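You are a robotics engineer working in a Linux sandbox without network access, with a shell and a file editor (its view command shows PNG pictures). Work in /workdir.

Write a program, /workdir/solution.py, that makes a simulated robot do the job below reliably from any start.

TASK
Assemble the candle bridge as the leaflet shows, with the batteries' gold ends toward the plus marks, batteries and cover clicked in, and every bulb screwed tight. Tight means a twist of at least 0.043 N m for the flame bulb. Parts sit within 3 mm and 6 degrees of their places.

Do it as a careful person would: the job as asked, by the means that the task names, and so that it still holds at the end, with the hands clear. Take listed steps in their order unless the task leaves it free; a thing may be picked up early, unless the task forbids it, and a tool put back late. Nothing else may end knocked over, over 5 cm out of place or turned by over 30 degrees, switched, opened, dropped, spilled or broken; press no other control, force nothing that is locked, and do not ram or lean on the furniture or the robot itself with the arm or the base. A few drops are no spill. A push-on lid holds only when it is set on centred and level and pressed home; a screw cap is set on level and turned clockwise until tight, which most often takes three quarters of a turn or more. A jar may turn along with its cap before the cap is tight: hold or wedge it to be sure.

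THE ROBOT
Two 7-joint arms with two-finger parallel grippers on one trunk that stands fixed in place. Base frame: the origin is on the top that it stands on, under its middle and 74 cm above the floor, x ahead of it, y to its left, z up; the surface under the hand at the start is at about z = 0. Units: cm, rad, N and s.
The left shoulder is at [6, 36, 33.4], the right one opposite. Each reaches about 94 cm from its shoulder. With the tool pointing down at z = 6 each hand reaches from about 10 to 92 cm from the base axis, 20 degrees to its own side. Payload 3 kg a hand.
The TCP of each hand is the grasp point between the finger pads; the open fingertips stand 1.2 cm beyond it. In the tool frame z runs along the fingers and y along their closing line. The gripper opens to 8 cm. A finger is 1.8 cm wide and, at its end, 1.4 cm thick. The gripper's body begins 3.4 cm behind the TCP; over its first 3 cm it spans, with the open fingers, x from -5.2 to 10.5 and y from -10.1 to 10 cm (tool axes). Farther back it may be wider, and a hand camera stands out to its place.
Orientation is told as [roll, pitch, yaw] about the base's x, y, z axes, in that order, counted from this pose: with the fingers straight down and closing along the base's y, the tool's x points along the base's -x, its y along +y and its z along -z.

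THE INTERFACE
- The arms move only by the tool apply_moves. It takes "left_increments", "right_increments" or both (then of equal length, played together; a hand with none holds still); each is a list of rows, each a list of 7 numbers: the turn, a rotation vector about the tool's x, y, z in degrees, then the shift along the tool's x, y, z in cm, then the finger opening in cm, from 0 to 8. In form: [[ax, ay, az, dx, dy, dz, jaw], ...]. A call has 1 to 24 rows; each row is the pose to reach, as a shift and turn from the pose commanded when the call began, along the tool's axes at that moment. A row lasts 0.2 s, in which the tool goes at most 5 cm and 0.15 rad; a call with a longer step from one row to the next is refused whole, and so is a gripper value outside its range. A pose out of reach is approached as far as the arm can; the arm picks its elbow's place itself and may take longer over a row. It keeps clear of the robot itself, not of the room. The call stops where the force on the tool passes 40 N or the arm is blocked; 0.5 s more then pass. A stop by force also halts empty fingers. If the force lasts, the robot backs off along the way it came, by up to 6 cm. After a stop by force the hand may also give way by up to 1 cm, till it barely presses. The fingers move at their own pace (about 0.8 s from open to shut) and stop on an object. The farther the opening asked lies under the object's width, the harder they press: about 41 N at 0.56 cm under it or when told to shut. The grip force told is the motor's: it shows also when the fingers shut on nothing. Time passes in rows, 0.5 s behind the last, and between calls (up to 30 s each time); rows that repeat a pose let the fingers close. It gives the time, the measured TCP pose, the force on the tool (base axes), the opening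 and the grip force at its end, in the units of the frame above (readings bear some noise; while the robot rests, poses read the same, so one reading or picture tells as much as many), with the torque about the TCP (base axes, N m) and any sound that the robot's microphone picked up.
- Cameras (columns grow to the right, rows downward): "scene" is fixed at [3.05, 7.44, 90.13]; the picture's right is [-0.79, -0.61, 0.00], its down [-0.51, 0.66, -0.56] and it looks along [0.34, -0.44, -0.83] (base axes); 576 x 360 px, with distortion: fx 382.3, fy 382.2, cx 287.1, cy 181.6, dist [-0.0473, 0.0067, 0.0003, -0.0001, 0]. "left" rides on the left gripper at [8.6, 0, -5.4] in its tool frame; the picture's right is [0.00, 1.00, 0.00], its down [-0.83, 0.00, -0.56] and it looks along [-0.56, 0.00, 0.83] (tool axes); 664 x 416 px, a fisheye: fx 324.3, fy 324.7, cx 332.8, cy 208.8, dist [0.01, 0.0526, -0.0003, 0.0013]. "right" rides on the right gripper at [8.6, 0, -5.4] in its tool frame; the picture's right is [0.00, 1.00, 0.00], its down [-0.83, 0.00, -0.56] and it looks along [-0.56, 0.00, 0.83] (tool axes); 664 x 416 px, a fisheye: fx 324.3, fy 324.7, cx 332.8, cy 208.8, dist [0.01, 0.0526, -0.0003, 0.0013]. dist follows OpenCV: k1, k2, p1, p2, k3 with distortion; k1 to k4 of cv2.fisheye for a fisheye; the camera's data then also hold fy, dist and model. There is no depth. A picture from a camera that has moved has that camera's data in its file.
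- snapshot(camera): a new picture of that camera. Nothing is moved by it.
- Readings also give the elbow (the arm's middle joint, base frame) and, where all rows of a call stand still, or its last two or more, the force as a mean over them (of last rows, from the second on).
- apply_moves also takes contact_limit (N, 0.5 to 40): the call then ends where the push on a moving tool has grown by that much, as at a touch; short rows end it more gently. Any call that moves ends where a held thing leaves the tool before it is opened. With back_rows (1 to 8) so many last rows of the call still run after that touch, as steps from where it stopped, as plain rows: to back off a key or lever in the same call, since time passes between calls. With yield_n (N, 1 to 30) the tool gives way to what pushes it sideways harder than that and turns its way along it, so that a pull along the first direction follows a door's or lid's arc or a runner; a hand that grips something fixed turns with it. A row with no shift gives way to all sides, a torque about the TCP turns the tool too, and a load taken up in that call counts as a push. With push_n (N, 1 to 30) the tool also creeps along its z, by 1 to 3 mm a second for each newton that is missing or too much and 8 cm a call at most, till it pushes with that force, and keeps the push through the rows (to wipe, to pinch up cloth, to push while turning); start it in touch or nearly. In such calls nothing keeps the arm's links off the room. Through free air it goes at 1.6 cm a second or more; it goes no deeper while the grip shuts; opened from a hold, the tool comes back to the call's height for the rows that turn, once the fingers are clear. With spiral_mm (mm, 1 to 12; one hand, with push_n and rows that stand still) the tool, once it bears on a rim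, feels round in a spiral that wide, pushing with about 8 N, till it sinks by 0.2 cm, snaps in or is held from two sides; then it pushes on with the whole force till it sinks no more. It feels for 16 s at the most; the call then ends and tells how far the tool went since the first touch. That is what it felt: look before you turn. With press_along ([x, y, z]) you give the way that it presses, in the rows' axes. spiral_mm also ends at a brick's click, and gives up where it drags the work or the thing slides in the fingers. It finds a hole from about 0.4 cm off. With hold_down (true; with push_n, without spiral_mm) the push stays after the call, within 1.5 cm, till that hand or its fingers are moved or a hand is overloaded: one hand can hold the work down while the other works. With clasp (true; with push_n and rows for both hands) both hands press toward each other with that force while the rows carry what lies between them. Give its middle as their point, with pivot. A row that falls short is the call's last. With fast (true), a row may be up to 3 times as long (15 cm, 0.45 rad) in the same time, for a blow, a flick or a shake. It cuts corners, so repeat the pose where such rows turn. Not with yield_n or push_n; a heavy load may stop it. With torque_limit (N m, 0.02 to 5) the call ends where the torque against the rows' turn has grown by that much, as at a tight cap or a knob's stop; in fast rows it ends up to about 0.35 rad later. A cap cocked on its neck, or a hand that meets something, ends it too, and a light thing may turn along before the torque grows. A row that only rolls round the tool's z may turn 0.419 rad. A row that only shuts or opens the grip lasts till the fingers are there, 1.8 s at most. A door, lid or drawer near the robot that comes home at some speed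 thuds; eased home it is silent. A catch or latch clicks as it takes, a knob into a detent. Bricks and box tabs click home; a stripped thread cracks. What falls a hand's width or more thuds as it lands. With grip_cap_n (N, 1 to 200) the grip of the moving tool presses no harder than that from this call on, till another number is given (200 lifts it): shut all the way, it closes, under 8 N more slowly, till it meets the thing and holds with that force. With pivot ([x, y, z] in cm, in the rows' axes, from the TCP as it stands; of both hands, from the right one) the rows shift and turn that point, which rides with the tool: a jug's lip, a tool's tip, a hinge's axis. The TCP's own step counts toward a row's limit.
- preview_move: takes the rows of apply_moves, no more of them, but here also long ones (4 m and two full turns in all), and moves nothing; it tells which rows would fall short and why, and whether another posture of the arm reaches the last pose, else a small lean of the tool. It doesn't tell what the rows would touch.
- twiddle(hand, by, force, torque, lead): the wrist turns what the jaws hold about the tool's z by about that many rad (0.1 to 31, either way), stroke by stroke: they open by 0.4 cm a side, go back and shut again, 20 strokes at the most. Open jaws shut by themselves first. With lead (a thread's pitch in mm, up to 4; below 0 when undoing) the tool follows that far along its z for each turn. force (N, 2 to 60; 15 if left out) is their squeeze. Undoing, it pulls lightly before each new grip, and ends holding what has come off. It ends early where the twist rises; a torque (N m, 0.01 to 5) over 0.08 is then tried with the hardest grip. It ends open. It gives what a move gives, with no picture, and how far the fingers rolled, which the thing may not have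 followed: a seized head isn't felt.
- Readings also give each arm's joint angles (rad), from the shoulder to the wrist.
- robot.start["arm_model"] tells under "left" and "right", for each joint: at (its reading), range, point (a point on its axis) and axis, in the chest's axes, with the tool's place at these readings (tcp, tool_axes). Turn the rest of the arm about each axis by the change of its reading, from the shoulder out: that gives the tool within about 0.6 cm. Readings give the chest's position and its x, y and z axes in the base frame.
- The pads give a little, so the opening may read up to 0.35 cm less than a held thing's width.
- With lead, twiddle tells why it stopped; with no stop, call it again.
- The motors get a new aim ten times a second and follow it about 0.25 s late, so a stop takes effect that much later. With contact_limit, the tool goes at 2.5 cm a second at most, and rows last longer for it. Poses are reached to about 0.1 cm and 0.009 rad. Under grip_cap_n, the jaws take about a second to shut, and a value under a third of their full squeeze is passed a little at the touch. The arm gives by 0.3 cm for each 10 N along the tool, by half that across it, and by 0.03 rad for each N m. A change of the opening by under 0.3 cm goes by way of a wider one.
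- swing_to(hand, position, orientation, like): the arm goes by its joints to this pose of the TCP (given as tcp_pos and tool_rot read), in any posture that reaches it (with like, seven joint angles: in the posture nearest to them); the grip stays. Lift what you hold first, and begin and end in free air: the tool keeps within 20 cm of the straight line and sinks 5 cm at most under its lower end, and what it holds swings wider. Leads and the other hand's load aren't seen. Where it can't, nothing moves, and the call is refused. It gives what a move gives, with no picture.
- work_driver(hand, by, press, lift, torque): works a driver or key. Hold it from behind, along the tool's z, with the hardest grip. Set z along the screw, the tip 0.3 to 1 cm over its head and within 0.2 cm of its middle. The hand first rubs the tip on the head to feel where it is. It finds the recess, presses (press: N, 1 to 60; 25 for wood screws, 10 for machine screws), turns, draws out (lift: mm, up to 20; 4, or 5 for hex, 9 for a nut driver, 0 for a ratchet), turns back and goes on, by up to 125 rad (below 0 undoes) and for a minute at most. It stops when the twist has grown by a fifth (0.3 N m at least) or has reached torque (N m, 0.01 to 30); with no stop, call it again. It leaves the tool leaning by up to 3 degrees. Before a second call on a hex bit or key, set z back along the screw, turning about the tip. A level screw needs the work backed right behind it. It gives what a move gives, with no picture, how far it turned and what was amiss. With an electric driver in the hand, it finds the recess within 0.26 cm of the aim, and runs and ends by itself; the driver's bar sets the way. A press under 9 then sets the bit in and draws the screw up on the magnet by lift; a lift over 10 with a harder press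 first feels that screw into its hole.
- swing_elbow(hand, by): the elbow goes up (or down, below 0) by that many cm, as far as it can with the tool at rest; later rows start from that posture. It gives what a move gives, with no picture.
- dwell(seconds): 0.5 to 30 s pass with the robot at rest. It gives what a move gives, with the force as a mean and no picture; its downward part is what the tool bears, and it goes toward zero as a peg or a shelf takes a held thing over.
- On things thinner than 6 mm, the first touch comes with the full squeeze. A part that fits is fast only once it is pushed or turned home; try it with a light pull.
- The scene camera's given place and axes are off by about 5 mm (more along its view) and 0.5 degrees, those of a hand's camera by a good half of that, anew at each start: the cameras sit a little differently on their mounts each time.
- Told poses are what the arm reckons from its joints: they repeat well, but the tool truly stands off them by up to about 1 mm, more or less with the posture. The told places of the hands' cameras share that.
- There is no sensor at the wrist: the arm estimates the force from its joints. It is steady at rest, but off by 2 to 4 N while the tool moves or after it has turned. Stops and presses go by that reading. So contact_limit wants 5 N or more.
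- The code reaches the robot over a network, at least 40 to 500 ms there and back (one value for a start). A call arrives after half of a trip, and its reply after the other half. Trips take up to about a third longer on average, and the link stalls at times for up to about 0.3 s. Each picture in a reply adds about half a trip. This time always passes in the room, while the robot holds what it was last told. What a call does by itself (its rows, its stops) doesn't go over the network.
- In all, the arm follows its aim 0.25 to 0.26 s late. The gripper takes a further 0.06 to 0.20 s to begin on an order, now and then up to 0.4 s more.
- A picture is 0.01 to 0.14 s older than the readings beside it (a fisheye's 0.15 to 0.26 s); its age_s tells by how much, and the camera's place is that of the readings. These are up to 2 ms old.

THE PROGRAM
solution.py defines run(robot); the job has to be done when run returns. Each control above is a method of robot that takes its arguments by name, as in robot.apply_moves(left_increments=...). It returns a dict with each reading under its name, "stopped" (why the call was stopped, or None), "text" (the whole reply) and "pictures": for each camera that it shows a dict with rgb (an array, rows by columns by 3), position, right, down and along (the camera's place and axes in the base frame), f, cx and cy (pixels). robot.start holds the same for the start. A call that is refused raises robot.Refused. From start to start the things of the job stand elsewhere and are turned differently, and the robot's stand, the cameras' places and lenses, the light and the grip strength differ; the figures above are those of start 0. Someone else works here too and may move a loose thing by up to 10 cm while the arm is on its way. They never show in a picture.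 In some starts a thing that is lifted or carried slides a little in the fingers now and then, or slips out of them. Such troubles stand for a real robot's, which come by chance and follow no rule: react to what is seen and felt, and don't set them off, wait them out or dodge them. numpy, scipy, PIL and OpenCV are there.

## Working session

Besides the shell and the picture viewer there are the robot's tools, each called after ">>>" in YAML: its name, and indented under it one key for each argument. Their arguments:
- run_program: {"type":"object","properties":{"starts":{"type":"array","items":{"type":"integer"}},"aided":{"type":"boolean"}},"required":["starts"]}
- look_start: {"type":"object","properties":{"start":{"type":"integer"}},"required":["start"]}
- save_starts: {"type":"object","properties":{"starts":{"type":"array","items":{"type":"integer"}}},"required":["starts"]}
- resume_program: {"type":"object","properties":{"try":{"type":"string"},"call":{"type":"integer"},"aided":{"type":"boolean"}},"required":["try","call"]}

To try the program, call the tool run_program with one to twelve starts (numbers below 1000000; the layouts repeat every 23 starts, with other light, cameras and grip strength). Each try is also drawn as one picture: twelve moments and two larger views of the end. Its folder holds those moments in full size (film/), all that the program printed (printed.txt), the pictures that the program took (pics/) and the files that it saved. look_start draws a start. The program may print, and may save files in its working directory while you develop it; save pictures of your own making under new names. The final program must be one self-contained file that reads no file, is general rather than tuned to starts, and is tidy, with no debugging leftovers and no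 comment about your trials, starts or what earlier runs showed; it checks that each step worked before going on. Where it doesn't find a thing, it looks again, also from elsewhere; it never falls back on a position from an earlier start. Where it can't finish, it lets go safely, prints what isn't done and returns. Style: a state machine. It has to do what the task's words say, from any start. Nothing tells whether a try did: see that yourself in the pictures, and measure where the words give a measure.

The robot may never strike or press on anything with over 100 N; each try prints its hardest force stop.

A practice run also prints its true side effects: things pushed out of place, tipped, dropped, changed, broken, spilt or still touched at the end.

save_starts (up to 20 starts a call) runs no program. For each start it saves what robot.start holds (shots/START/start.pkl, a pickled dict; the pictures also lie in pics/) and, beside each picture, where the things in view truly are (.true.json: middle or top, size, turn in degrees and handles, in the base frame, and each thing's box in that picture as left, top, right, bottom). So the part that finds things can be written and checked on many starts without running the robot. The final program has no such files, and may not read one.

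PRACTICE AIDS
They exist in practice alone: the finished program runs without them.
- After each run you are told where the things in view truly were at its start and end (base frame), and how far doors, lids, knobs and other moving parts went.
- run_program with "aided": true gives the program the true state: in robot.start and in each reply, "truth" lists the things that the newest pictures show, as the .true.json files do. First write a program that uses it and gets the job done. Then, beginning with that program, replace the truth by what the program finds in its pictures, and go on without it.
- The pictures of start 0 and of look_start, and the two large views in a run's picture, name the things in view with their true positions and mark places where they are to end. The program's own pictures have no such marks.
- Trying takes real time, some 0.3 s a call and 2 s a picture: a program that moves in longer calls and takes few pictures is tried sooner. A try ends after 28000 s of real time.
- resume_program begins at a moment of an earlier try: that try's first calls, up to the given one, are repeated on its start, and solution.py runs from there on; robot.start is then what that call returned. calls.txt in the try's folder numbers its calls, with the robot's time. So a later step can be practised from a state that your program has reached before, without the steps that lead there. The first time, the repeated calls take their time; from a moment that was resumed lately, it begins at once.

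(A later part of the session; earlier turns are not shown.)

```bash
cd /workdir; cat src/j_job.py
```

```text
# ---------------------------------------------------------------- the job

SEEN = 0.2
PARKING = {"left": Pose(vec(21, 75, 42), tool_axes(1.0)), "right": Pose(vec(21, -75, 42), tool_axes(-1.0))}
# Where else to try a part that sits up on the rim of its seat: along the camera's view and across it.
SECOND_TRIES = [(0, 0), (0, 0), (0.2, 0), (-0.2, 0), (0, 0.2), (0, -0.2)]
MOST_SURVEYS, MOST_TROUBLES = 8, 30

State = enum.Enum("State", "SURVEY CHOOSE LOOK PICK CARRY ALIGN INSERT RELEASE CHECK PRESS SCREW RECOVER FINISH END")


def survey_poses(middle, number):
    """Hands and poses from which the cameras see the workplace; they differ from one survey to the next."""
    shift = vec(np.sin(2.4 * number), np.cos(2.4 * number)) * (3, 7) * (number > 0)
    for x, z, pitch, offsets in ((55, 40, 0.3, (40, 14, -14, -40)), (33, 42, 0.58, (-38, -13, 13, 38))):
        for offset in offsets:
            place = vec(x, middle + offset) + shift
            name = "left" if place[1] > (-12 if offset == max(offsets) else 0) else "right"
            yield name, Pose(vec(*place, z), tool_axes(np.clip(heading(place - BASES[name]), -0.7, 0.7), pitch))


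def near(place, radius):
    return lambda places: norm((places - place)[..., :2]) < radius


class Job:
    """The state machine: each state is a method that does one step and names the next state."""

    def __init__(self, robot):
        self.link = Link(robot)
        self.hands = {name: Hand(self.link, name) for name in HANDS}
        self.hand = self.hands["left"]
        self.middle = np.mean([hand.pose.p[1] for hand in self.hands.values()])
        self.scene = self.planner = None
        self.seat = self.transfer = self.stance = None
        self.support = self.goal = None   # what the held part is to be laid on, and its pose in that thing's frame
        self.bulb_height = 0.0
        self.surveys = self.troubles = self.misses = 0

    def run(self):
        state = State.SURVEY
        while state is not State.END:
            try:
                state = self.step(state)
            except Trouble as trouble:
                print(f"{state.name.lower()}: {trouble}")
                self.troubles += 1
                state = State.CHOOSE if state is State.RECOVER and self.scene else State.RECOVER
                if self.troubles >= MOST_TROUBLES:
                    state = State.FINISH

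    @property
    def held(self):
        return self.transfer and self.hands[self.transfer.pick.hand].held

    def step(self, state):
        return getattr(self, state.name.lower())()

    # ------------------------------------------------------------ moving

    def use(self, name):
        """Takes a hand into work, with the other one out of its way."""
        for other in HANDS:
            if other != name:
                self.park(other)
        self.hand = self.hands[name]

    def park(self, name):
        self.hand = self.hands[name]
        if self.hand.pose.gap(PARKING[name])[0] > 2:
            self.travel(PARKING[name])

    def travel(self, pose, q=None):
        hand = self.hand
        if q is None:
            (q,), (strain,) = hand.arm.easiest(*stacked([pose]))
            if strain == np.inf:
                raise Trouble("no posture reaches that pose")
        points = [PALM_POINTS, finger_points(hand.opening)]
        if hand.held:
            points.append(hand.held.pose.apply(hand.held.kind.hull))
        route = Route(self.planner, hand.name, hand.q, q, np.vstack(points)).find() if self.planner else [q]
        if not route:
            raise Trouble("no clear route")
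        for posture in route[:-1]:
            hand.swing(posture)
        hand.swing(q, pose)

    def farthest(self, q, start, ends):
        """The first of the ends that the arm reaches straight from the start, and its posture there."""
        for end in ends:
            posture = self.planner.along(self.hand.name, q, start, end)
            if posture is not None:
                return end, posture
        return ends[-1], None

    def approach(self, stance, outposts):
        """Travels to the first of the outposts from which the hand can go straight on to the stance."""
        self.use(stance.hand)
        self.stance = stance
        self.travel(*self.farthest(stance.q, stance.pose, [*outposts, stance.before]))

    def withdraw(self, height):
        """Rises by that much, or as far as there is room."""
        pose = self.hand.pose
        ends = [pose.raised(share * height) for share in (1, 0.8, 0.6, 0.4)]
        self.hand.play(line([pose, self.farthest(self.hand.q, pose, [*ends, pose.raised(2)])[0]], 2.0))

    # ------------------------------------------------------------ seeing

    def shows(self, views, thing, *but):
        return (evidence(thing, views, self.scene.things(thing, *but)) or 0) > SEEN

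    def locate_bridge(self, views):
        """Fits the bridge anew; if it isn't about where it was, it is looked for round about."""
        bridge = self.scene.bridge
        for attempt in range(4):
            if attempt == 1:
                found = candidates(BRIDGE, views, [self.scene.leaflet], near(bridge.pose.p, 16), 3)
            if attempt and not found:
                break
            guess = found.pop(0) if attempt else Thing(BRIDGE, bridge.pose)
            before, bridge.pose = bridge.pose, guess.pose
            fit(bridge, views, (0.3, 0.3, 0.08, 0, 0, 0.015), self.scene.things(bridge), span=10)
            if agreement(bridge, views, self.scene.things(bridge)) > 0.48:
                return
            bridge.pose = before
        self.scene.stale = True
        raise Trouble("the bridge is not to be seen at its place")

    def locate(self, part, views):
        """Fits a loose part anew; if it isn't about where it was, it is looked for round about."""
        others, place = self.scene.things(part), part.pose.p
        if refine(part, views, others) and self.shows(views[-1:], part):
            return True
        for found in find(part.kind, 1, views[-1:], others, near(place, 14), SEEN):
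            part.pose = found.pose
            return True
        self.scene.loose.remove(part)
        self.scene.stale = True
        return False

    def locate_held(self, view):
        """Fits the part in the fingers, which may have slid down or swung about their closing line."""
        if abs(self.hand.opening - self.transfer.grip.width) > 0.5:
            raise Trouble(f"the {self.held.kind.name} has left the fingers")
        from_tool = View(view.rgb, view.camera, Pose(np.zeros(3), np.eye(3)), view.opening)
        down = np.abs(view.tool.R[2])
        fit(self.held, [from_tool], (0.04 + 0.25 * down[0], 0.03, 0.04 + 0.25 * down[2], 0, 0.02, 0), span=10)

    # ------------------------------------------------------------ the states

    def survey(self):
        """Looks over the whole workplace and takes stock."""
        if self.surveys == MOST_SURVEYS:
            return State.FINISH
        views, working = [], self.hand
        for name, pose in sorted(survey_poses(self.middle, self.surveys), key=lambda entry: entry[0] != working.name):
            with contextlib.suppress(Trouble):
                self.use(name)
                self.travel(pose)
                views.append(self.hand.look())
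                self.hand.camera.tints.append(table_tint(views[-1].rgb))
        self.surveys += 1
        if self.scene:
            self.locate_bridge(views)
        else:
            bridges = candidates(BRIDGE, views, [], lambda places: np.abs(places[:, 0] - 32) < 40) if views else []
            if not bridges:
                return State.SURVEY
            calibrate(views, bridges[0])
            mat = find_mat(views)
            self.scene = Scene(bridges[0], mat, find_leaflet(views, mat))
            self.planner = Planner(self.scene, {name: hand.arm for name, hand in self.hands.items()})
        self.scene.take_stock(views, self.held)
        return State.CHOOSE

    def choose(self):
        """Takes up the leaflet's next step, and plans how a part gets there."""
        self.stance = None
        self.seat = next((seat for seat in self.scene.seats if not seat.done), None)
        if not self.seat:
            return State.FINISH
        if self.scene.stale:
            return State.SURVEY
        if self.held:
            return State.CARRY
        if self.seat.filled:
            return State.CHECK
        self.transfer = self.planner.next_transfer(self.seat)
        if not self.transfer:
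            print(f"no way to the {self.seat.name} yet")
            self.planner.shunned.clear()
            return State.SURVEY
        return State.LOOK

    def look(self):
        """Comes up to the part and measures it from close by."""
        part, grip, pick = self.transfer.part, self.transfer.grip, self.transfer.pick
        self.approach(pick, [pick.pose.backed(by) for by in (13, 10, 7)])
        self.hand.jaw, planned, views = grip.opening, part.pose, []
        for by in (7, 4):
            views.append(self.hand.look())
            if not self.locate(part, views):
                return State.CHOOSE
            tool = motion(part.kind, planned, part.pose).times(pick.pose)
            distance, angle = pick.pose.gap(tool)
            if distance > 1.5 or angle > 0.3 or not self.planner.stances([(0, tool, tool, tool)], grip.opening, part, [pick.hand]):
                return State.CHOOSE
            self.stance = pick._replace(pose=tool)
            self.hand.move(tool.backed(by))
        return State.PICK

    def pick(self):
        """Closes the fingers on the part and lifts it."""
        hand, part, grip = self.hand, self.transfer.part, self.transfer.grip
        if hand.feel(self.stance.pose, 10) > 0.3:
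            raise Trouble(f"the hand met something on its way to the {part.kind.name}")
        hand.set_jaw(0, grip_cap_n=SQUEEZE[part.kind])
        if abs(hand.opening - grip.width) > 0.4:
            raise Trouble(f"the fingers closed to {hand.opening:.1f} cm at the {part.kind.name}")
        self.scene.loose.remove(part)
        hand.held = Thing(part.kind, grip.pose.inverse())
        self.withdraw(6)
        self.locate_held(hand.look())
        return State.CARRY

    def carry(self):
        """Brings the part over its place, in a stance that suits how it lies in the fingers."""
        self.use(self.transfer.pick.hand)
        self.stance = None
        stance, self.support, self.goal = self.planner.placing(self.transfer, self.held)
        self.approach(stance, [stance.before.raised(by) for by in (5, 3)])
        self.misses = 0
        return State.ALIGN

    def aim(self):
        """The tool's pose at which the part is to be let go."""
        return self.support.pose.times(self.goal).times(self.held.pose.inverse())

    def align(self):
        """Measures the part in the fingers and the bridge, from higher up and from just over the place."""
        views, hover = [], norm(self.stance.before.p - self.stance.pose.p)
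        for _ in range(2):
            views.append(self.hand.look())
            self.locate_held(views[-1])
            if self.support is self.scene.bridge:
                self.locate_bridge(views)
            distance, angle = self.aim().gap(self.stance.pose)
            if distance > 1.0 or angle > 0.12:
                return State.CARRY
            aside = self.aim().R[:, 1]
            along, across = SECOND_TRIES[self.misses]
            self.hand.move(self.aim().raised(hover).shifted(along * cross(aside, UP) + across * aside))
        return State.INSERT

    def insert(self):
        """Lowers the part by feel; if it sits up on a rim, it is tried again a little aside."""
        hand, start = self.hand, self.hand.pose
        end = start.at_height(self.aim().p[2])
        depth = start.p[2] - end.p[2]
        gentle = start.raised(-min(depth, 1.6))
        if hand.feel(gentle, 6, 0.2) < 0.15 and depth > 1.6:
            hand.feel(end, 8)
        if hand.pose.p[2] - end.p[2] < max(0.5 * (depth - 1), 0.2):
            return State.SCREW if self.held.kind is BULB and self.turns_in_place() else State.RELEASE
        hand.move(start)
        self.misses += 1
        if self.misses == len(SECOND_TRIES):
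            raise Trouble(f"the {self.held.kind.name} does not go onto its place")
        return State.ALIGN

    def turns_in_place(self):
        """Whether the hand holds the bulb along its axis and has room for a stroke."""
        pose = self.hand.pose
        return (self.support is self.scene.bridge and pose.R[2, 2] < -0.998 and norm(self.held.pose.p[:2]) < 0.15
                and self.planner.along(self.hand.name, self.hand.q, pose, pose.rolled(STROKE)) is not None)

    def release(self):
        """Lets go and rises; a part that was only set aside is measured where it lies."""
        part, self.hand.held = Thing(self.held.kind, self.hand.pose.times(self.held.pose)), None
        self.hand.set_jaw(self.hand.opening + GAP)
        if self.support is self.scene.bridge:
            self.seat.filled = True
            self.withdraw(max(7, self.seat.entry + 1))
            return State.CHECK
        part.set_aside = self.transfer.part.set_aside + 1
        self.scene.loose.append(part)
        self.withdraw(8)
        self.locate(part, [self.hand.look()])
        return State.CHOOSE

    def check(self):
        """Looks whether the part sits on its seat, and what is left to do to it."""
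        seat = self.seat
        if norm(self.hand.pose.p - self.scene.part_at(seat).pose.p) > 16:
            self.approach(self.planner.over(seat, max(8, seat.entry + 2), LEANS[:7], 6, 0), [])
        views = [self.hand.look()]
        self.locate_bridge(views)
        part, seated = self.scene.part_at(seat), self.scene.part_at(seat).pose
        fit(part, views, (0.1, 0.1, 0.4, 0.03, 0.03, 0.03), self.scene.things(seat), span=16)
        offset, askew = part.pose.p - seated.p, norm(to_rotvec(motion(seat.kind, seated, part.pose).R))
        if self.shows(views, part, seat) and norm(offset[:2]) < 0.4 and askew < 0.2:
            if seat.kind in (BATTERY, COVER) and not seat.fast and offset[2] < 1.2:
                return State.PRESS
            if seat.kind is BULB and not seat.fast and offset[2] < 0.9:
                self.bulb_height = offset[2]
                return State.SCREW
            if offset[2] < 0.3 and askew < 0.1:
                seat.done = True
                print(f"done: {seat.name}")
                return State.CHOOSE
        print(f"the {seat.name} is not on its seat")
        seat.filled = seat.fast = False
        self.scene.loose.append(part)
        self.locate(part, views)
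        return State.CHOOSE

    def press(self):
        """Presses a battery or the cover home with shut fingers."""
        top = (self.seat.kind.corners @ self.seat.pose.R[2]).max()
        stance = self.planner.over(self.seat, top, LEANS[:5], 0, 2.5)
        self.approach(stance, [stance.before.raised(3)])
        hand = self.hand
        hand.set_jaw(0)
        self.link.heard = ""
        hand.move(stance.before)
        hand.feel(stance.pose.raised(-0.4), 16, 0.2)
        self.seat.fast = hand.pose.p[2] - stance.pose.p[2] < 0.2
        hand.move(stance.before)
        hand.jaw = 6.0
        self.withdraw(5)
        if not self.seat.fast:
            raise Trouble(f"the {self.seat.name} did not click in")
        return State.CHECK

    def screw(self):
        """Turns the bulb in, stroke by stroke, till two strokes in a row meet the twist of a tight one."""
        if not self.held:
            stance = self.planner.over(self.seat, self.bulb_height - 1.0, [0], 3.2, 4.2, STROKE)
            self.approach(stance, [stance.before.raised(3)])
            self.hand.set_jaw(3.2)
            self.hand.move(stance.before)
            self.hand.feel(stance.pose, 8)
        hand, pose, tight_strokes = self.hand, self.hand.pose, 0
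        hand.held, self.seat.filled = None, True
        for _ in range(24):
            rolled, tight = hand.twist()
            tight_strokes = tight_strokes + 1 if tight else 0
            if tight_strokes == 2:
                self.seat.fast = True
                break
            pose = pose.raised(-0.1 * PITCH * rolled / (2 * np.pi))
            hand.move(pose, swivel=0.4)
        self.withdraw(7)
        if not self.seat.fast:
            raise Trouble(f"the {self.seat.name} does not get tight")
        return State.CHECK

    def recover(self):
        """Gets the hand clear after a trouble, and keeps from the stance in which it came."""
        hand, stance, self.stance = self.hand, self.stance, None
        if not self.scene:
            return State.SURVEY
        if stance:
            self.planner.shunned.append(stance)
        self.link.call("dwell", seconds=0.5)
        if hand.held and abs(hand.opening - self.transfer.grip.width) > 0.5:
            hand.held, self.scene.stale = None, True
        if not hand.held:
            hand.set_jaw(max(hand.opening + GAP, 3))
        if hand.pose.p[2] < 24:
            self.withdraw(8)
        return State.CHOOSE

    def finish(self):
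        """Lets go of what is held, takes the hands away and tells what is not done."""
        if self.held:
            with contextlib.suppress(Trouble):
                self.approach(self.transfer.pick, [])
                self.hand.feel(self.transfer.pick.pose, 6)
                self.hand.held = None
                self.hand.set_jaw(self.transfer.grip.opening)
                self.withdraw(8)
        for name in HANDS:
            with contextlib.suppress(Trouble):
                self.park(name)
        left = [seat.name for seat in (self.scene.seats if self.scene else leaflet_steps()) if not seat.done]
        print("not done: " + ", ".join(left) if left else "the candle bridge is assembled")
        return State.END


def run(robot):
    Job(robot).run()
```

```bash
cd /workdir; cat src/a_head.py src/c_shapes.py src/c2_hand.py
```

```text
"""Assembles the candle bridge: batteries, cover, drip rings, sleeves and bulbs, in the leaflet's order.

All lengths are in cm and all places in the base frame, unless a name or a comment says otherwise.
"""
import contextlib
import enum
import functools
import itertools
from collections import namedtuple

import cv2
import numpy as np
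from scipy import ndimage
from scipy.spatial import ConvexHull
from scipy.spatial.transform import Rotation

HANDS = ("left", "right")
UP = np.array([0.0, 0.0, 1.0])
TOOL_DOWN = np.diag([-1.0, 1.0, -1.0])


# ---------------------------------------------------------------- geometry

def vec(*values):
    return np.array(values, float)


def dot(a, b):
    return np.einsum("...i,...i", a, b)


def norm(v):
    return np.sqrt(dot(v, v))


def cross(a, b):
    return a[..., [1, 2, 0]] * b[..., [2, 0, 1]] - a[..., [2, 0, 1]] * b[..., [1, 2, 0]]


def unit(v):
    return v / (norm(v)[..., None] + 1e-12)


def wrap(angle):
    return (angle + np.pi) % (2 * np.pi) - np.pi


def turn(axis, angle):
    """Rotation matrices about one unit axis, for one angle or an array of them."""
    k = cross(np.eye(3), axis)
    angle = np.asarray(angle, float)[..., None, None]
    return np.eye(3) + np.sin(angle) * k + (1 - np.cos(angle)) * (k @ k)


def from_rotvec(v):
    return Rotation.from_rotvec(v).as_matrix()


def to_rotvec(R):
    return Rotation.from_matrix(R).as_rotvec()


def tool_axes(yaw, pitch=0.0, roll=0.0):
    """The tool's axes; a pitch below zero leans the hand toward its camera's side."""
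    return turn(UP, yaw) @ turn(vec(0, 1, 0), pitch) @ turn(vec(1, 0, 0), roll) @ TOOL_DOWN


class Pose(namedtuple("Pose", "p R")):
    """A place and axes."""

    def apply(self, points):
        return np.asarray(points, float) @ self.R.T + self.p

    def local(self, points):
        return (np.asarray(points, float) - self.p) @ self.R

    def times(self, other):
        return Pose(self.apply(other.p), self.R @ other.R)

    def inverse(self):
        return Pose(-self.p @ self.R, self.R.T)

    def shifted(self, by):
        return Pose(self.p + by, self.R)

    def raised(self, by):
        return self.shifted(by * UP)

    def backed(self, by):
        return self.shifted(-by * self.R[:, 2])

    def rolled(self, by):
        return Pose(self.p, self.R @ turn(UP, by))

    def at_height(self, z):
        return self.raised(z - self.p[2])

    def nudged(self, step):
        """Shifted by step[:3] and turned about its own origin by step[3:], in the outer axes."""
        return Pose(self.p + step[:3], from_rotvec(step[3:]) @ self.R)

    def toward(self, other, share):
        return Pose(self.p + share * (other.p - self.p), self.R @ from_rotvec(share * to_rotvec(self.R.T @ other.R)))

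    def gap(self, other):
        """Distance and angle to another pose."""
        return norm(other.p - self.p), norm(to_rotvec(self.R.T @ other.R))


def level_pose(x, y, z, yaw):
    return Pose(vec(x, y, z), turn(UP, yaw))


def line(poses, step=3.0, swivel=0.13):
    """Poses at short steps along the straight lines through the given ones, without the first."""
    between = []
    for a, b in zip(poses, poses[1:]):
        distance, angle = a.gap(b)
        count = int(max(distance / step, angle / swivel)) + 1
        between += [a.toward(b, (i + 1) / count) for i in range(count)]
    return between


def stacked(poses):
    return np.array([pose.p for pose in poses]), np.array([pose.R for pose in poses])


def heading(direction):
    return np.arctan2(direction[1], direction[0])


# ---------------------------------------------------------------- shapes

class Solid:
    """A convex body of one colour, with points along its edges and over its faces."""

    def __init__(self, corners, colour=None, spacing=0.5):
        corners = np.asarray(corners, float)
        hull = ConvexHull(corners)
        self.colour = colour
        self.corners = corners[hull.vertices]
        self.middle, self.half = (corners.min(0) + corners.max(0)) / 2, np.ptp(corners, axis=0) / 2
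        self.radius = norm(corners - self.middle).max()
        self.planes = np.unique(hull.equations.round(5) + 0.0, axis=0)
        normals = hull.equations[:, :3]
        edges = []
        for face, neighbours in enumerate(hull.neighbors):
            for other in neighbours[(neighbours > face) & (normals[neighbours] @ normals[face] < 0.9999)]:
                a, b = corners[np.intersect1d(hull.simplices[face], hull.simplices[other])]
                count = max(1, round(norm(b - a) / spacing))
                edges += [[a + (b - a) * (i + 0.5) / count, unit(b - a), normals[face], normals[other]]
                          for i in range(count)]
        self.edges = np.array(edges)
        triangles = corners[hull.simplices]
        areas = norm(cross(triangles[:, 1] - triangles[:, 0], triangles[:, 2] - triangles[:, 0])) / 2
        count = int(areas.sum() / spacing ** 2) + 1
        faces = np.searchsorted(np.cumsum(areas), (np.arange(count) + 0.5) * areas.sum() / count)
        shares = np.random.default_rng(0).dirichlet([1, 1, 1], count)
        self.skin = np.stack([np.einsum("nk,nkj->nj", shares, triangles[faces]), normals[faces]], 1)

    def distance(self, points):
        """How far the points lie outside, at the least; below zero inside."""
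        return (self.planes[:, :3] @ points.T + self.planes[:, 3:]).max(0)

    def hides(self, points, eye, margin):
        """Whether the body, grown by the margin, stands between each point and the eye."""
        rate = self.planes[:, :3] @ (eye - points).T + 1e-12
        crossing = (margin - self.planes[:, 3:] - self.planes[:, :3] @ points.T) / rate
        return np.where(rate < 0, crossing, 0).max(0) < np.where(rate > 0, crossing, 1).min(0)


def box(xs, ys, zs, colour=None, spacing=0.5):
    return Solid(list(itertools.product(xs, ys, zs)), colour, spacing)


def lathe(profile, colour=None, at=(0.0, 0.0), spacing=0.35, sides=24):
    """A round body along z, from pairs of height and radius."""
    angles = np.arange(sides) * 2 * np.pi / sides
    return Solid([[at[0] + r * np.cos(a), at[1] + r * np.sin(a), z] for z, r in profile for a in angles], colour, spacing)


def rod(radius, low, high, colour=None, **options):
    return lathe([(low, radius), (high, radius)], colour, **options)


def evenly(rows, count):
    """So many rows, with their points (the first entry of each) as far apart as can be."""
    chosen, gaps = [], np.full(len(rows), np.inf)
    for _ in range(count):
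        chosen.append(gaps.argmax())
        gaps = np.minimum(gaps, norm(rows[:, 0] - rows[chosen[-1], 0]))
    return rows[chosen]


class Kind:
    """The shape of a sort of thing, in its own frame; z is the axis of the round ones."""

    def __init__(self, name, solids, is_round=False):
        self.name, self.solids, self.is_round = name, solids, is_round
        self.corners = np.concatenate([solid.corners for solid in solids])
        self.radius = norm(self.corners).max()
        self.edges = np.concatenate([solid.edges for solid in solids])
        self.edge_colours = np.concatenate([[solid.colour or ""] * len(solid.edges) for solid in solids])
        self.skin = np.concatenate([solid.skin for solid in solids])
        self.hull = evenly(np.vstack([self.edges[:, 0], self.skin[:, 0]])[:, None], 150)[:, 0]
        self.probes = {}
        for colour in dict.fromkeys(solid.colour for solid in solids if solid.colour):
            skin = evenly(np.concatenate([solid.skin for solid in solids if solid.colour == colour]), 20)
            edges = evenly(self.edges[self.edge_colours == colour], 20)
            self.probes[colour] = skin[:, 0] - 0.2 * skin[:, 1], edges[:, 0] + 0.9 * unit(edges[:, 2] + edges[:, 3])


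def in_line(rays, middle, radius):
    """Whether unit rays from the origin pass through a ball."""
    return (rays @ middle) ** 2 > middle @ middle - radius ** 2


class Thing:
    """One thing of a kind, at a pose."""

    def __init__(self, kind, pose):
        self.kind, self.pose = kind, pose
        self.set_aside = 0

    @property
    def axis(self):
        return self.pose.R[:, 2]

    @property
    def foot(self):
        return self.pose.apply(self.kind.corners)[:, 2].min()

    def distance(self, points, within=4.0):
        """Distance of the points from the thing, told only up to `within`."""
        local = self.pose.R.T @ (points - self.pose.p).T
        result = np.full(len(points), within, float)
        for solid in self.kind.solids:
            near = np.flatnonzero((np.abs(local - solid.middle[:, None]) < solid.half[:, None] + within).all(0))
            result[near] = np.minimum(result[near], solid.distance(local[:, near].T))
        return result

    def hides(self, points, eye, margin=0.0):
        points, eye = self.pose.local(points), self.pose.local(eye)
        rays, hidden = unit(points - eye), np.zeros(len(points), bool)
        for solid in self.kind.solids:
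            near = in_line(rays, solid.middle - eye, solid.radius + margin)
            if near.any():
                hidden[near] |= solid.hides(points[near], eye, margin)
        return hidden


# The bridge's frame: x toward the plus marks, y from the battery box toward the posts, z up from the table.
POSTS = [vec(x, 3.5, 14.8 - 2.2 * abs(x) / 6) for x in (-12, 12, -6, 6, 0)]
POST_LENGTH = 7.0
BOX_Y = -3.6

BRIDGE = Kind("bridge", [
    box((-5.75, 5.75), (BOX_Y - 1.62, BOX_Y + 1.62), (1.2, 2.12), "black"),
    box((-16, 16), (-6.5, 6.5), (0, 1.2), "white", 0.8),
    *[box((x - 0.15, x + 0.15), (BOX_Y - 1.28, BOX_Y + 1.28), (2.12, 3.0), "black") for x in (-5.63, 0, 5.63)],
    *[box((x - 3, x + 3), (1, 6), (1.2, top - POST_LENGTH), "white", 0.8) for x, _, top in POSTS],
    *[rod(0.73, top - POST_LENGTH, top - 1.2, at=(x, y), spacing=0.7, sides=16) for x, y, top in POSTS],
    *[rod(0.73, top - 1.2, top, "gold", at=(x, y), spacing=0.5, sides=16) for x, y, top in POSTS],
    *[rod(0.46, top - 0.02, top + 0.02, at=(x, y), sides=12) for x, y, top in POSTS]])
BATTERY = Kind("battery", [rod(1.29, 0.96, 2.39, "gold"), rod(1.29, -2.39, 0.96, "green")], True)
COVER = Kind("cover", [box((-6.2, 6.2), (-2, 2), (-1.55, 1.55), "blue"),
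                       box((-6.0, 6.0), (-0.42, 0.42), (1.5, 1.58), "gold")])
RING = Kind("drip ring", [rod(1.95, -0.53, 0.53, "gold", sides=32), rod(0.8, -0.55, 0.55)], True)
SLEEVE = Kind("sleeve", [rod(1.1, -2.9, 2.9, "red"), rod(0.8, -2.92, 2.92)], True)
BULB = Kind("bulb", [lathe([(-1.5, 0.55), (-1.1, 0.84), (-0.6, 1.0), (-0.1, 1.02), (0.5, 0.96), (1.3, 0.68), (2.0, 0.38),
                            (2.65, 0.06)], "amber", spacing=0.3, sides=20),
                     rod(0.38, -2.6, -1.5, sides=12)], True)

# One finger, with the face of its pad at y = 0.
FINGER = [box((-0.9, 0.9), (0, 1.45), (-0.55, 1.2)),
          Solid([[x, y, z] for x in (-1.0, 1.0) for y, z in ((0.9, -0.5), (1.5, -0.5), (1.9, -2.2), (2.7, -2.0))]),
          box((-1.05, 1.05), (0.8, 2.7), (-3.4, -2.0))]
# The straight edges of its dark pad that the hand's camera sees: start, end and the way out of the pad.
PAD_EDGES = np.array([[(0.884, 0.2, 0.918), (0.884, 0.7, 0.918), (0, 0, 1)],
                      [(0.884, 0.95, 0.8), (0.884, 0.95, -0.4), (0, 1, 0)],
                      [(0.7, 0.812, -0.625), (-0.6, 0.812, -0.625), (0, 1, 0)],
                      [(-0.796, 0.15, -0.625), (-0.796, 0.6, -0.625), (-1, 0, 0)]])
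# The gripper's body: the slab with its thicker middle, a block at its back, and the camera on its bar.
PALM = [box((-1.95, 1.95), (-10.1, 10.1), (-10.3, -3.4), spacing=0.8),
        Solid([[a * x, b * y, z] for a in (1, -1) for b in (1, -1)
               for x, y, z in ((1.95, 5.5, -4), (2.7, 3, -4), (1.95, 7.5, -10.3), (3.15, 3, -10.3))], spacing=0.9),
        box((-5.2, -2.7), (-1.7, 1.7), (-8, -4.4), spacing=0.9),
        box((7.3, 10.6), (-1.5, 1.5), (-8, -4.4), spacing=0.9), box((2.7, 7.3), (-0.6, 0.6), (-10.3, -6.5), spacing=1.2)]


def outside(solids):
    """Points all over the solids."""
    return np.concatenate([points for solid in solids for points in (solid.corners, solid.edges[:, 0], solid.skin[:, 0])])


PALM_POINTS = evenly(outside(PALM)[:, None], 700)[:, 0]
FINGER_POINTS = np.vstack([FINGER[0].corners, evenly(outside(FINGER)[:, None], 70)[:, 0]])


def finger_points(opening):
    points = FINGER_POINTS + vec(0, opening / 2, 0)
    return np.vstack([points, points * vec(1, -1, 1)])
```

```bash
cd /workdir; cat src/d_view.py src/e_find.py
```

```text
# ---------------------------------------------------------------- pictures

# Hue (degrees) and saturation of each colour once the table's tint is taken out: none, full, full, none.
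COLOURS = {
    "red": ((-16, -8, 9, 15), (0.35, 0.48, 1.0, 1.1)),
    "gold": ((37, 40.5, 60, 75), (0.2, 0.33, 1.0, 1.1)),
    "amber": ((33.5, 36, 40.5, 43), (0.25, 0.36, 0.6, 0.72)),
    "dark wood": ((0, 5, 23, 27), (0.12, 0.2, 1.0, 1.1)),
    "green": ((115, 130, 156, 168), (0.25, 0.34, 1.0, 1.1)),
    "blue": ((222, 229, 245, 260), (0.12, 0.2, 1.0, 1.1)),
    "mat": ((95, 120, 165, 185), (0.08, 0.14, 1.0, 1.1)),
    "blue mat": ((200, 212, 240, 255), (0.12, 0.18, 1.0, 1.1)),
    "grey": ((-50, -45, 325, 330), (-0.2, -0.1, 0.14, 0.22)),
}


def ramp(values, corners):
    return np.interp(values, corners, (0, 1, 1, 0)).astype(np.float32)


def table_tint(rgb):
    """The colour of the bright, nearly grey surface that fills most of a picture."""
    pixels = rgb[:int(0.67 * len(rgb)):4, ::4].reshape(-1, 3) + 1.0
    logs = np.log(pixels)
    tints = logs - logs.mean(1, keepdims=True)
    bright = (pixels.mean(1) >= np.median(pixels.mean(1))) & (pixels.max(1) < 250)
    tint = np.zeros(3)
    for width in (0.3, 0.08):
        alike = bright & (norm(tints - tint) < width)
        if alike.any():
            tint = np.median(tints[alike], 0)
    return tint


class Camera:
    """A hand's fisheye camera: its lens, its tint, and how it sits on the tool."""

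    def __init__(self, picture, tool):
        u, _, vt = np.linalg.svd(np.array([picture["right"], picture["down"], picture["along"]]).T)
        self.told = self.mount = tool.inverse().times(Pose(vec(*picture["position"]), u @ vt))
        self.focal, self.centre = vec(picture["f"], picture["fy"]), vec(picture["cx"], picture["cy"])
        angles = np.linspace(0, 1.6, 800)
        self.lens = angles, angles * np.polyval([*picture["dist"][::-1], 1], angles ** 2)
        self.tints = []


class View:
    """A picture from a hand's camera; `held` is the part in its fingers, in the tool's frame."""

    def __init__(self, rgb, camera, tool, opening, held=None):
        self.rgb, self.camera, self.tool, self.opening, self.held = rgb, camera, tool, opening, held
        self.smooth = cv2.GaussianBlur(rgb.astype(np.float32), (0, 0), 0.8)

    @property
    def pose(self):
        return self.tool.times(self.camera.mount)

    def project(self, points):
        q = self.pose.local(points)
        off_axis = norm(q[..., :2]) + 1e-9
        bent = np.interp(np.arctan2(off_axis, q[..., 2]), *self.camera.lens)
        return q[..., :2] * (bent / off_axis)[..., None] * self.camera.focal + self.camera.centre

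    def on_level(self, pixels, z):
        """Where the rays of the pixels meet a level plane."""
        m = (pixels - self.camera.centre) / self.camera.focal
        angle = np.interp(norm(m), *self.camera.lens[::-1])[..., None]
        rays = np.concatenate([unit(m) * np.sin(angle), np.cos(angle)], -1) @ self.pose.R.T
        return self.pose.p + rays * (z - self.pose.p[2]) / np.minimum(rays[..., 2:], -0.05)

    @functools.lru_cache(maxsize=72)
    def colour(self, name):
        """How much each pixel is of the named colour, from 0 to 1."""
        if name == "open":
            return self.past_fingers()
        if name == "hsv":
            hsv = cv2.cvtColor(self.smooth * np.exp(-np.median(self.camera.tints, 0)).astype(np.float32), cv2.COLOR_RGB2HSV)
            hsv[..., 0] = (hsv[..., 0] + 40) % 360 - 40
            hsv[..., 2] /= np.percentile(hsv[::4, ::4, 2], 85)
            return hsv
        hue, saturation, value = np.moveaxis(self.colour("hsv"), -1, 0)
        if name == "glare":
            return ramp(self.smooth[..., :2].min(-1), (232, 246, 300, 301))
        if name == "black":
            return ramp(value, (-2, -1, 0.33, 0.48)) * ramp(saturation, (-2, -1, 0.14, 0.24))
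        if name == "white":
            return ramp(value, (0.35, 0.5, 9, 10)) * self.colour("grey")
        if name == "things":
            return 1 - np.maximum.reduce([self.colour(bare) for bare in ("grey", "mat", "blue mat")])
        hues, saturations = COLOURS[name]
        share = ramp(hue, hues) * ramp(saturation, saturations)
        return np.maximum(share, 0.8 * self.colour("glare")) if name == "gold" else share

    def past_fingers(self):
        """1 where the picture shows the room, 0 where it shows the gripper or what that holds."""
        height, width = self.rgb.shape[:2]
        mask = np.ones((height, width), np.uint8)
        bodies = [(solid.corners + vec(0, self.opening / 2, 0)) * vec(1, side, 1) for solid in FINGER for side in (1, -1)]
        for corners in bodies + ([self.held.pose.apply(self.held.kind.corners)] if self.held else []):
            cv2.fillConvexPoly(mask, cv2.convexHull(self.project(self.tool.apply(corners)).round().astype(np.int32)), 0)
        palm = self.project(self.tool.apply([[2.0, y, -3.4] for y in np.linspace(-10, 10, 21)]))
        cv2.fillPoly(mask, [np.vstack([palm, [[width + 99, height + 99], [-99, height + 99]]]).astype(np.int32)], 0)
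        return cv2.erode(mask, np.ones((7, 7), np.uint8), borderValue=0).astype(np.float32)

    @staticmethod
    def sample(image, pixels):
        count = pixels.size // 2
        grid = np.zeros((count // 256 + 1, 256, 2), np.float32)
        grid.reshape(-1, 2)[:count] = pixels.reshape(-1, 2)
        values = cv2.remap(image, grid, None, cv2.INTER_LINEAR)
        return values.reshape(-1, *image.shape[2:])[:count].reshape(*pixels.shape[:-1], *image.shape[2:])

    def colour_at(self, name, points):
        return self.sample(self.colour(name), self.project(points))

    def colours_at(self, names, pixels):
        """Each row of pixels is looked up in its own colour."""
        shares = np.zeros(pixels.shape[:-1])
        for name in set(names.tolist()) - {""}:
            shares[names == name] = self.sample(self.colour(name), pixels[names == name])
        return shares

    def shows(self, points, others=(), margin=0.1):
        visible = self.colour_at("open", points) > 0.5
        eye = self.pose.p
        rays = unit(points - eye)
        for other in others:
            near = visible & in_line(rays, other.pose.p - eye, other.kind.radius + margin)
            if near.any():
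                visible[near] = ~other.hides(points[near], eye, margin)
        return visible


# ---------------------------------------------------------------- fitting shapes to pictures

class Trace:
    """The contrast that a picture has across edges expected at `points`, up to `span` pixels either way."""

    def __init__(self, view, points, tangents, outward, colours, span):
        self.view, self.points = view, points
        pixels = view.project(points)
        slopes = (view.project(points[:, None] + 0.01 * np.eye(3)) - pixels[:, None]) / 0.01
        along = unit(np.einsum("nk,nkj->nj", tangents, slopes))
        normals = along[:, ::-1] * vec(1, -1)
        normals *= np.where(dot(np.einsum("nkj,nj->nk", slopes, normals), outward) < 0, -1, 1)[:, None]
        self.gains = np.einsum("nkj,nj->nk", slopes, normals)
        self.pixels, self.normals, self.span = pixels, normals, span
        offsets = np.arange(-span - 2, span + 2.1, 0.5)
        lines = pixels[:, None] + offsets[:, None] * normals[:, None]
        profile = sum(view.sample(view.smooth, lines + aside * along[:, None]) for aside in (-1, 0, 1)) / 3
        change = profile[:, 6:-2] - profile[:, 2:-6]
        brightness = change.mean(-1, keepdims=True)
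        slope = norm(0.6 * brightness + 1.5 * (change - brightness))
        contrast = slope / (profile[:, 4:-4].mean(-1) + 60)
        share = view.colours_at(colours, lines)
        self.coloured = colours != ""
        self.drop = share[:, :-8] - share[:, 8:]
        self.strength = contrast / (contrast + 0.12) * (1 + 0.7 * self.drop)
        self.offsets = offsets[4:-4]
        before, middle, after = slope[:, :-2], slope[:, 1:-1], slope[:, 2:]
        self.peaks = np.where((middle > before) & (middle >= after), self.strength[:, 1:-1], 0)
        self.places = self.offsets[1:-1] + np.clip(0.25 * (before - after) / np.minimum(before - 2 * middle + after, -1e-6), -0.5, 0.5)

    def match(self, expected, window):
        """The place and strength of the best edge near each expected offset."""
        merit = self.peaks * np.exp(-0.5 * ((self.places - expected[:, None]) / window) ** 2)
        best = np.arange(len(merit)), merit.argmax(1)
        return self.places[best], np.where(merit[best] > 0.01, self.peaks[best], 0)

    def support(self, expected):
        """The mean strength at the expected offsets, for each row of them."""
        columns = np.clip(2 * (expected + self.span) + 0.5, 0, len(self.offsets) - 1).astype(int)
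        return self.strength.take(columns + len(self.offsets) * np.arange(len(self.points))).mean(-1)


def trace(view, thing, others=(), span=4):
    """The edges that the view should show of the thing; None if there are too few."""
    if not view.colour_at("open", thing.pose.apply(thing.kind.edges[::7, 0])).any():
        return None
    eye = view.pose.p
    points, tangents, first, second = np.moveaxis(thing.kind.edges @ thing.pose.R.T, 1, 0)
    points = points + thing.pose.p
    toward = unit(eye - points)
    facing = dot(first, toward) > 0, dot(second, toward) > 0
    outline = facing[0] != facing[1]
    chosen = (outline | (facing[0] & (dot(first, second) < 0.5))) & (norm(cross(tangents, toward)) > 0.3)
    chosen[chosen] = view.shows(points[chosen], others)
    chosen[chosen] = ~thing.hides(points[chosen], eye, -0.03)
    if chosen.sum() < 8:
        return None
    colours = np.where(outline, thing.kind.edge_colours, "")
    return Trace(view, points[chosen], tangents[chosen], (first + second)[chosen], colours[chosen], span)


def motion_gains(found, about):
    """Pixels by which each edge moves for a shift (3 columns) and a turn about a point (3 more)."""
    return np.hstack([found.gains, cross(found.points - about, found.gains)])


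def search(traces, gains, rounds=4, count=300):
    """The step, in units of its spread, that lays the edges on the most contrast."""
    random = np.random.default_rng(0)
    best = np.zeros(gains[0].shape[1])
    weights = unit(np.array([len(found.points) for found in traces], float)) ** 2
    for width in 0.45 ** np.arange(rounds):
        steps = best + width * np.vstack([np.zeros_like(best), random.normal(size=(count, len(best)))])
        merit = sum(weight * found.support(steps @ gain.T) for weight, found, gain in zip(weights, traces, gains))
        best = steps[np.argmax(merit - 0.003 * dot(steps, steps))]
    return best


def solve(traces, gains, step, prior=0.0, windows=(2.5, 1.8, 1.3, 1.0)):
    """The least-squares step onto the nearest edges; `prior` is the step that is expected beforehand."""
    gain = np.vstack(gains)
    trust = np.concatenate([np.full(len(g), 4 / (1 + len(g) / 40)) for g in gains])
    for window in windows:
        places, strengths = np.hstack([found.match(g @ step, window) for found, g in zip(traces, gains)])
        weights = trust * strengths ** 2 / (1 + ((places - gain @ step) / (0.5 * window)) ** 2)
        step = np.linalg.solve(gain.T * weights @ gain + np.eye(len(step)), gain.T * weights @ places + prior)
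    return step


def fit(thing, views, spread, others=(), span=8, rough=True):
    """Moves the thing onto its edges in the views; `spread` is how far it may be off in shift and turn."""
    spread = vec(*spread)
    moved = np.zeros(6)
    for reach in ((span, 4) if rough else (4, 3)):
        traces = [found for found in (trace(view, thing, others, reach) for view in views) if found]
        if not traces:
            return False
        gains = [motion_gains(found, thing.pose.p) * spread for found in traces]
        step = solve(traces, gains, search(traces, gains) if rough else np.zeros(6), -moved)
        thing.pose = thing.pose.nudged(step * spread)
        moved, rough = moved + step, False
    return True


def pad_trace(view, span):
    """The edges of the two dark pads."""
    edges = []
    for mirror, (start, end, outward) in itertools.product((vec(1, 1, 1), vec(1, -1, 1)), PAD_EDGES):
        edges += [np.array([point + vec(0, view.opening / 2, 0), unit(end - start), outward]) * mirror
                  for point in np.linspace(start, end, 8)]
    points, tangents, outward = np.moveaxis(np.array(edges) @ view.tool.R.T, 1, 0)
    return Trace(view, points + view.tool.p, tangents, outward, np.array(["black"] * len(edges)), span)


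def mount_gains(found):
    """Pixels by which each edge moves for a shift and a turn of the camera on its tool."""
    return -(motion_gains(found, found.view.pose.p).reshape(-1, 3) @ found.view.tool.R).reshape(-1, 6)


def calibrate(views, bridge):
    """Sets each camera's mount so that the pads and the bridge appear where they do."""
    mount_spread, arm_spread = np.repeat([0.25, 0.005], 3), np.repeat([0.04, 0.001], 3)
    bridge_spread = vec(0.5, 0.5, 0.1, 0, 0, 0.02)
    cameras = list({view.camera: None for view in views})
    for camera in cameras:
        traces = [pad_trace(view, 24) for view in views if view.camera is camera][:4]
        step = search(traces, [0.2 * mount_gains(found)[:, :3] for found in traces], rounds=5, count=2000)
        camera.mount = camera.mount.shifted(0.2 * step)
    fit(bridge, views, bridge_spread, span=12)
    moved = np.zeros((1 + len(cameras) + len(views), 6))
    for windows in ((4, 3, 2), (2, 1.4, 1), (1.4, 1)):
        traces, gains = [], []
        for number, view in enumerate(views, 1 + len(cameras)):
            for found, on_bridge in ((pad_trace(view, 5), False), (trace(view, bridge, span=5), True)):
                if found:
                    gain = np.zeros((len(found.points), *moved.shape))
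                    gain[:, 0] = on_bridge * bridge_spread * motion_gains(found, bridge.pose.p)
                    gain[:, 1 + cameras.index(view.camera)] = mount_spread * mount_gains(found)
                    gain[:, number] = on_bridge * arm_spread * mount_gains(found)
                    traces.append(found)
                    gains.append(gain.reshape(len(gain), -1))
        steps = solve(traces, gains, np.zeros(moved.size), -moved.ravel(), windows).reshape(-1, 6)
        moved[:1 + len(cameras)] += steps[:1 + len(cameras)]
        bridge.pose = bridge.pose.nudged(steps[0] * bridge_spread)
        for camera, step in zip(cameras, steps[1:]):
            camera.mount = camera.mount.nudged(step * mount_spread)


# ---------------------------------------------------------------- finding things

LYING = turn(vec(0, 1, 0), np.pi / 2)


def stances(kind):
    """The ways in which the kind rests on a level surface, before any turn about the vertical."""
    return [np.eye(3), LYING] if kind in (BATTERY, SLEEVE, BULB) else [np.eye(3)]


def likeness(kind, places, axes, views, others):
    """How well the views show the kind's colours at each of the poses, and not round about them."""
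    inside, around = np.zeros((2, len(kind.probes), 2, len(places)))
    for view in views:
        near = view.shows(places, others, -0.3)
        nearness = 30 / norm(places[near] - view.pose.p)
        for row, (colour, probes) in enumerate(kind.probes.items()):
            pixels = view.project(np.concatenate(probes) @ np.swapaxes(axes[near], 1, 2) + places[near, None])
            seen = view.sample(view.colour("open"), pixels)
            shares = np.stack([seen * view.sample(view.colour(colour), pixels), seen]) * nearness[:, None]
            for sums, half in zip((inside, around), np.split(shares, 2, -1)):
                sums[row][:, near] += half.mean(-1)
    return np.mean((inside[:, 0] / (inside[:, 1] + 0.2)) * (1 - around[:, 0] / (around[:, 1] + 1e-6)), 0)


def guesses(kind, views, where, random, count=3000):
    """Resting poses that put the kind's first colour on pixels of that colour."""
    colour, (probes, _) = next(iter(kind.probes.items()))
    places, axes = [], []
    for view in views:
        share = view.colour(colour) * view.colour("open")
        weights = np.cumsum(share * (1.01 - cv2.blur(share, (25, 25))) ** 2 + 1e-7, dtype=float)
        rows, columns = np.unravel_index(np.searchsorted(weights, random.uniform(0, weights[-1], count)), share.shape)
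        R = turn(UP, random.uniform(-np.pi, np.pi, count)) @ random.choice(stances(kind), count)
        lift = 0 if kind is BRIDGE else random.choice([0, 0, 0, 0, 0.8, 1.2, 1.2, 3.4], count)
        offsets = rotate(R, random.choice(probes, count))
        heights = lift - (R[:, 2] @ kind.corners.T).min(1) * (kind is not BRIDGE) + offsets[:, 2]
        places.append(view.on_level(np.stack([columns, rows], 1), heights[:, None]) - offsets)
        axes.append(R)
    places, axes = np.concatenate(places), np.concatenate(axes)
    chosen = random.permutation(np.flatnonzero(where(places)))[:count]
    return places[chosen], axes[chosen]


def candidates(kind, views, others, where, most=30):
    """The poses at which the colours agree best, found by letting guesses wander."""
    random = np.random.default_rng(0)
    places, axes = guesses(kind, views, where, random)
    spread = vec(1, 1, 0, 0, 0, 0.12) if kind is BRIDGE else vec(0.7, 0.7, 0.3, 0.05, 0.05, 0.9 / kind.radius)
    for width in (1, 0.7, 0.5, 0.3, 0):
        feet = places[:, 2] + (axes[:, 2] @ kind.corners.T).min(1)
        merit = likeness(kind, places, axes, views, others) - 0.04 * np.abs(feet) + 0.2 * np.minimum(feet, 0)
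        best = []
        while len(best) < most and len(merit) and merit.max() > 0.1:
            best.append(merit.argmax())
            alike = axes[:, :, 2] @ axes[best[-1], :, 2]
            merit[(norm(places[:, :2] - places[best[-1], :2]) < 1.8) & ((np.abs(alike) if kind is SLEEVE else alike) > 0.5)] = 0
        if not best or not width:
            return [Thing(kind, Pose(places[i], axes[i])) for i in best]
        steps = width * spread * random.normal(size=(len(best), 50, 6)) * (np.arange(50) > 0)[:, None]
        places = (places[best, None] + steps[..., :3]).reshape(-1, 3)
        axes = from_rotvec(steps[..., 3:].reshape(-1, 3)) @ np.repeat(axes[best], 50, 0)


def evidence(thing, views, others):
    """How well edges and colours show the thing at its pose, from 0 to about 1; None if nothing would."""
    traces = [found for found in (trace(view, thing, others, 1) for view in views) if found]
    if not traces:
        return None
    strength = np.concatenate([found.strength.max(1) for found in traces]).mean()
    drop = np.concatenate([found.drop[found.coloured].max(1) for found in traces])
    colours = likeness(thing.kind, thing.pose.p[None], thing.pose.R[None], views, others)[0]
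    return np.sqrt(colours) * strength * drop.sum() / (len(drop) + 10)


def agreement(thing, views, others):
    """The share of the thing's edges that the views show right where they are expected."""
    traces = [found for found in (trace(view, thing, others, 3) for view in views) if found]
    places, strengths = np.hstack([np.zeros((2, 0)), *(found.match(np.zeros(len(found.points)), 1.5) for found in traces)])
    return np.sum((np.abs(places) < 1) & (strengths > 0.15)) / (len(places) + 8)


def at_rest(thing, slack):
    """The nearest pose in which the thing rests squarely, if it is within so many rad of one."""
    for stance in stances(thing.kind):
        up = stance[2] if stance[2, 2] or not thing.kind.is_round else unit(thing.pose.R[2] * vec(1, 1, 0))
        up = thing.pose.R @ up
        if thing.kind in (BATTERY, RING, SLEEVE) and up[2] < 0:
            up = -up
        if up[2] > np.cos(slack):
            return Pose(thing.pose.p, from_rotvec(cross(up, UP) / np.sinc(np.arccos(min(up[2], 1)) / np.pi)) @ thing.pose.R)


def refine(thing, views, others, span=8):
    """Fits a loose part freely, then lets it rest squarely, and on the table, where it nearly does."""
    turning = 1.0 / thing.kind.radius
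    if not fit(thing, views, (0.4, 0.4, 0.3, 0.08, 0.08, 0.4 * turning), others, span):
        return False
    square = at_rest(thing, 0.15)
    if square:
        thing.pose = square
        on_table = thing.foot < 0.4
        thing.pose = square.raised(-thing.foot * on_table)
        fit(thing, views, (0.3, 0.3, 0.2 * (not on_table), 0, 0, 0.2 * turning), others, rough=False)
    return True


def motion(kind, old, new):
    """The rigid motion from one pose of a part to another, without any spin of a round part about its axis."""
    R = new.R @ old.R.T
    if kind.is_round:
        a, b = old.R[:, 2], new.R[:, 2]
        R = from_rotvec(unit(cross(a, b)) * np.arccos(np.clip(a @ b, -1, 1)))
    return Pose(new.p - R @ old.p, R)


def overlap(a, b):
    """How deep two things reach into each other."""
    return -min(one.distance(other.pose.apply(other.kind.skin[:, 0])).min() for one, other in ((a, b), (b, a)))


def find(kind, count, views, others, where, least):
    """Up to so many more things of the kind, besides the others; their evidence is at least `least`."""
    found, rivals = [], []
    for thing in candidates(kind, views, others, where, 8 + 3 * count):
        if refine(thing, views, others, 5) and where(thing.pose.p[None])[0]:
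            thing.evidence = evidence(thing, views, others) or 0
            rivals.append(thing)
    for thing in sorted(rivals, key=lambda thing: -thing.evidence):
        known = [*others, *found]
        if (len(found) < count and thing.evidence >= least and all(overlap(thing, other) < 0.5 for other in known)
                and (evidence(thing, views, known) or 0) >= least):
            found.append(thing)
    return found
```

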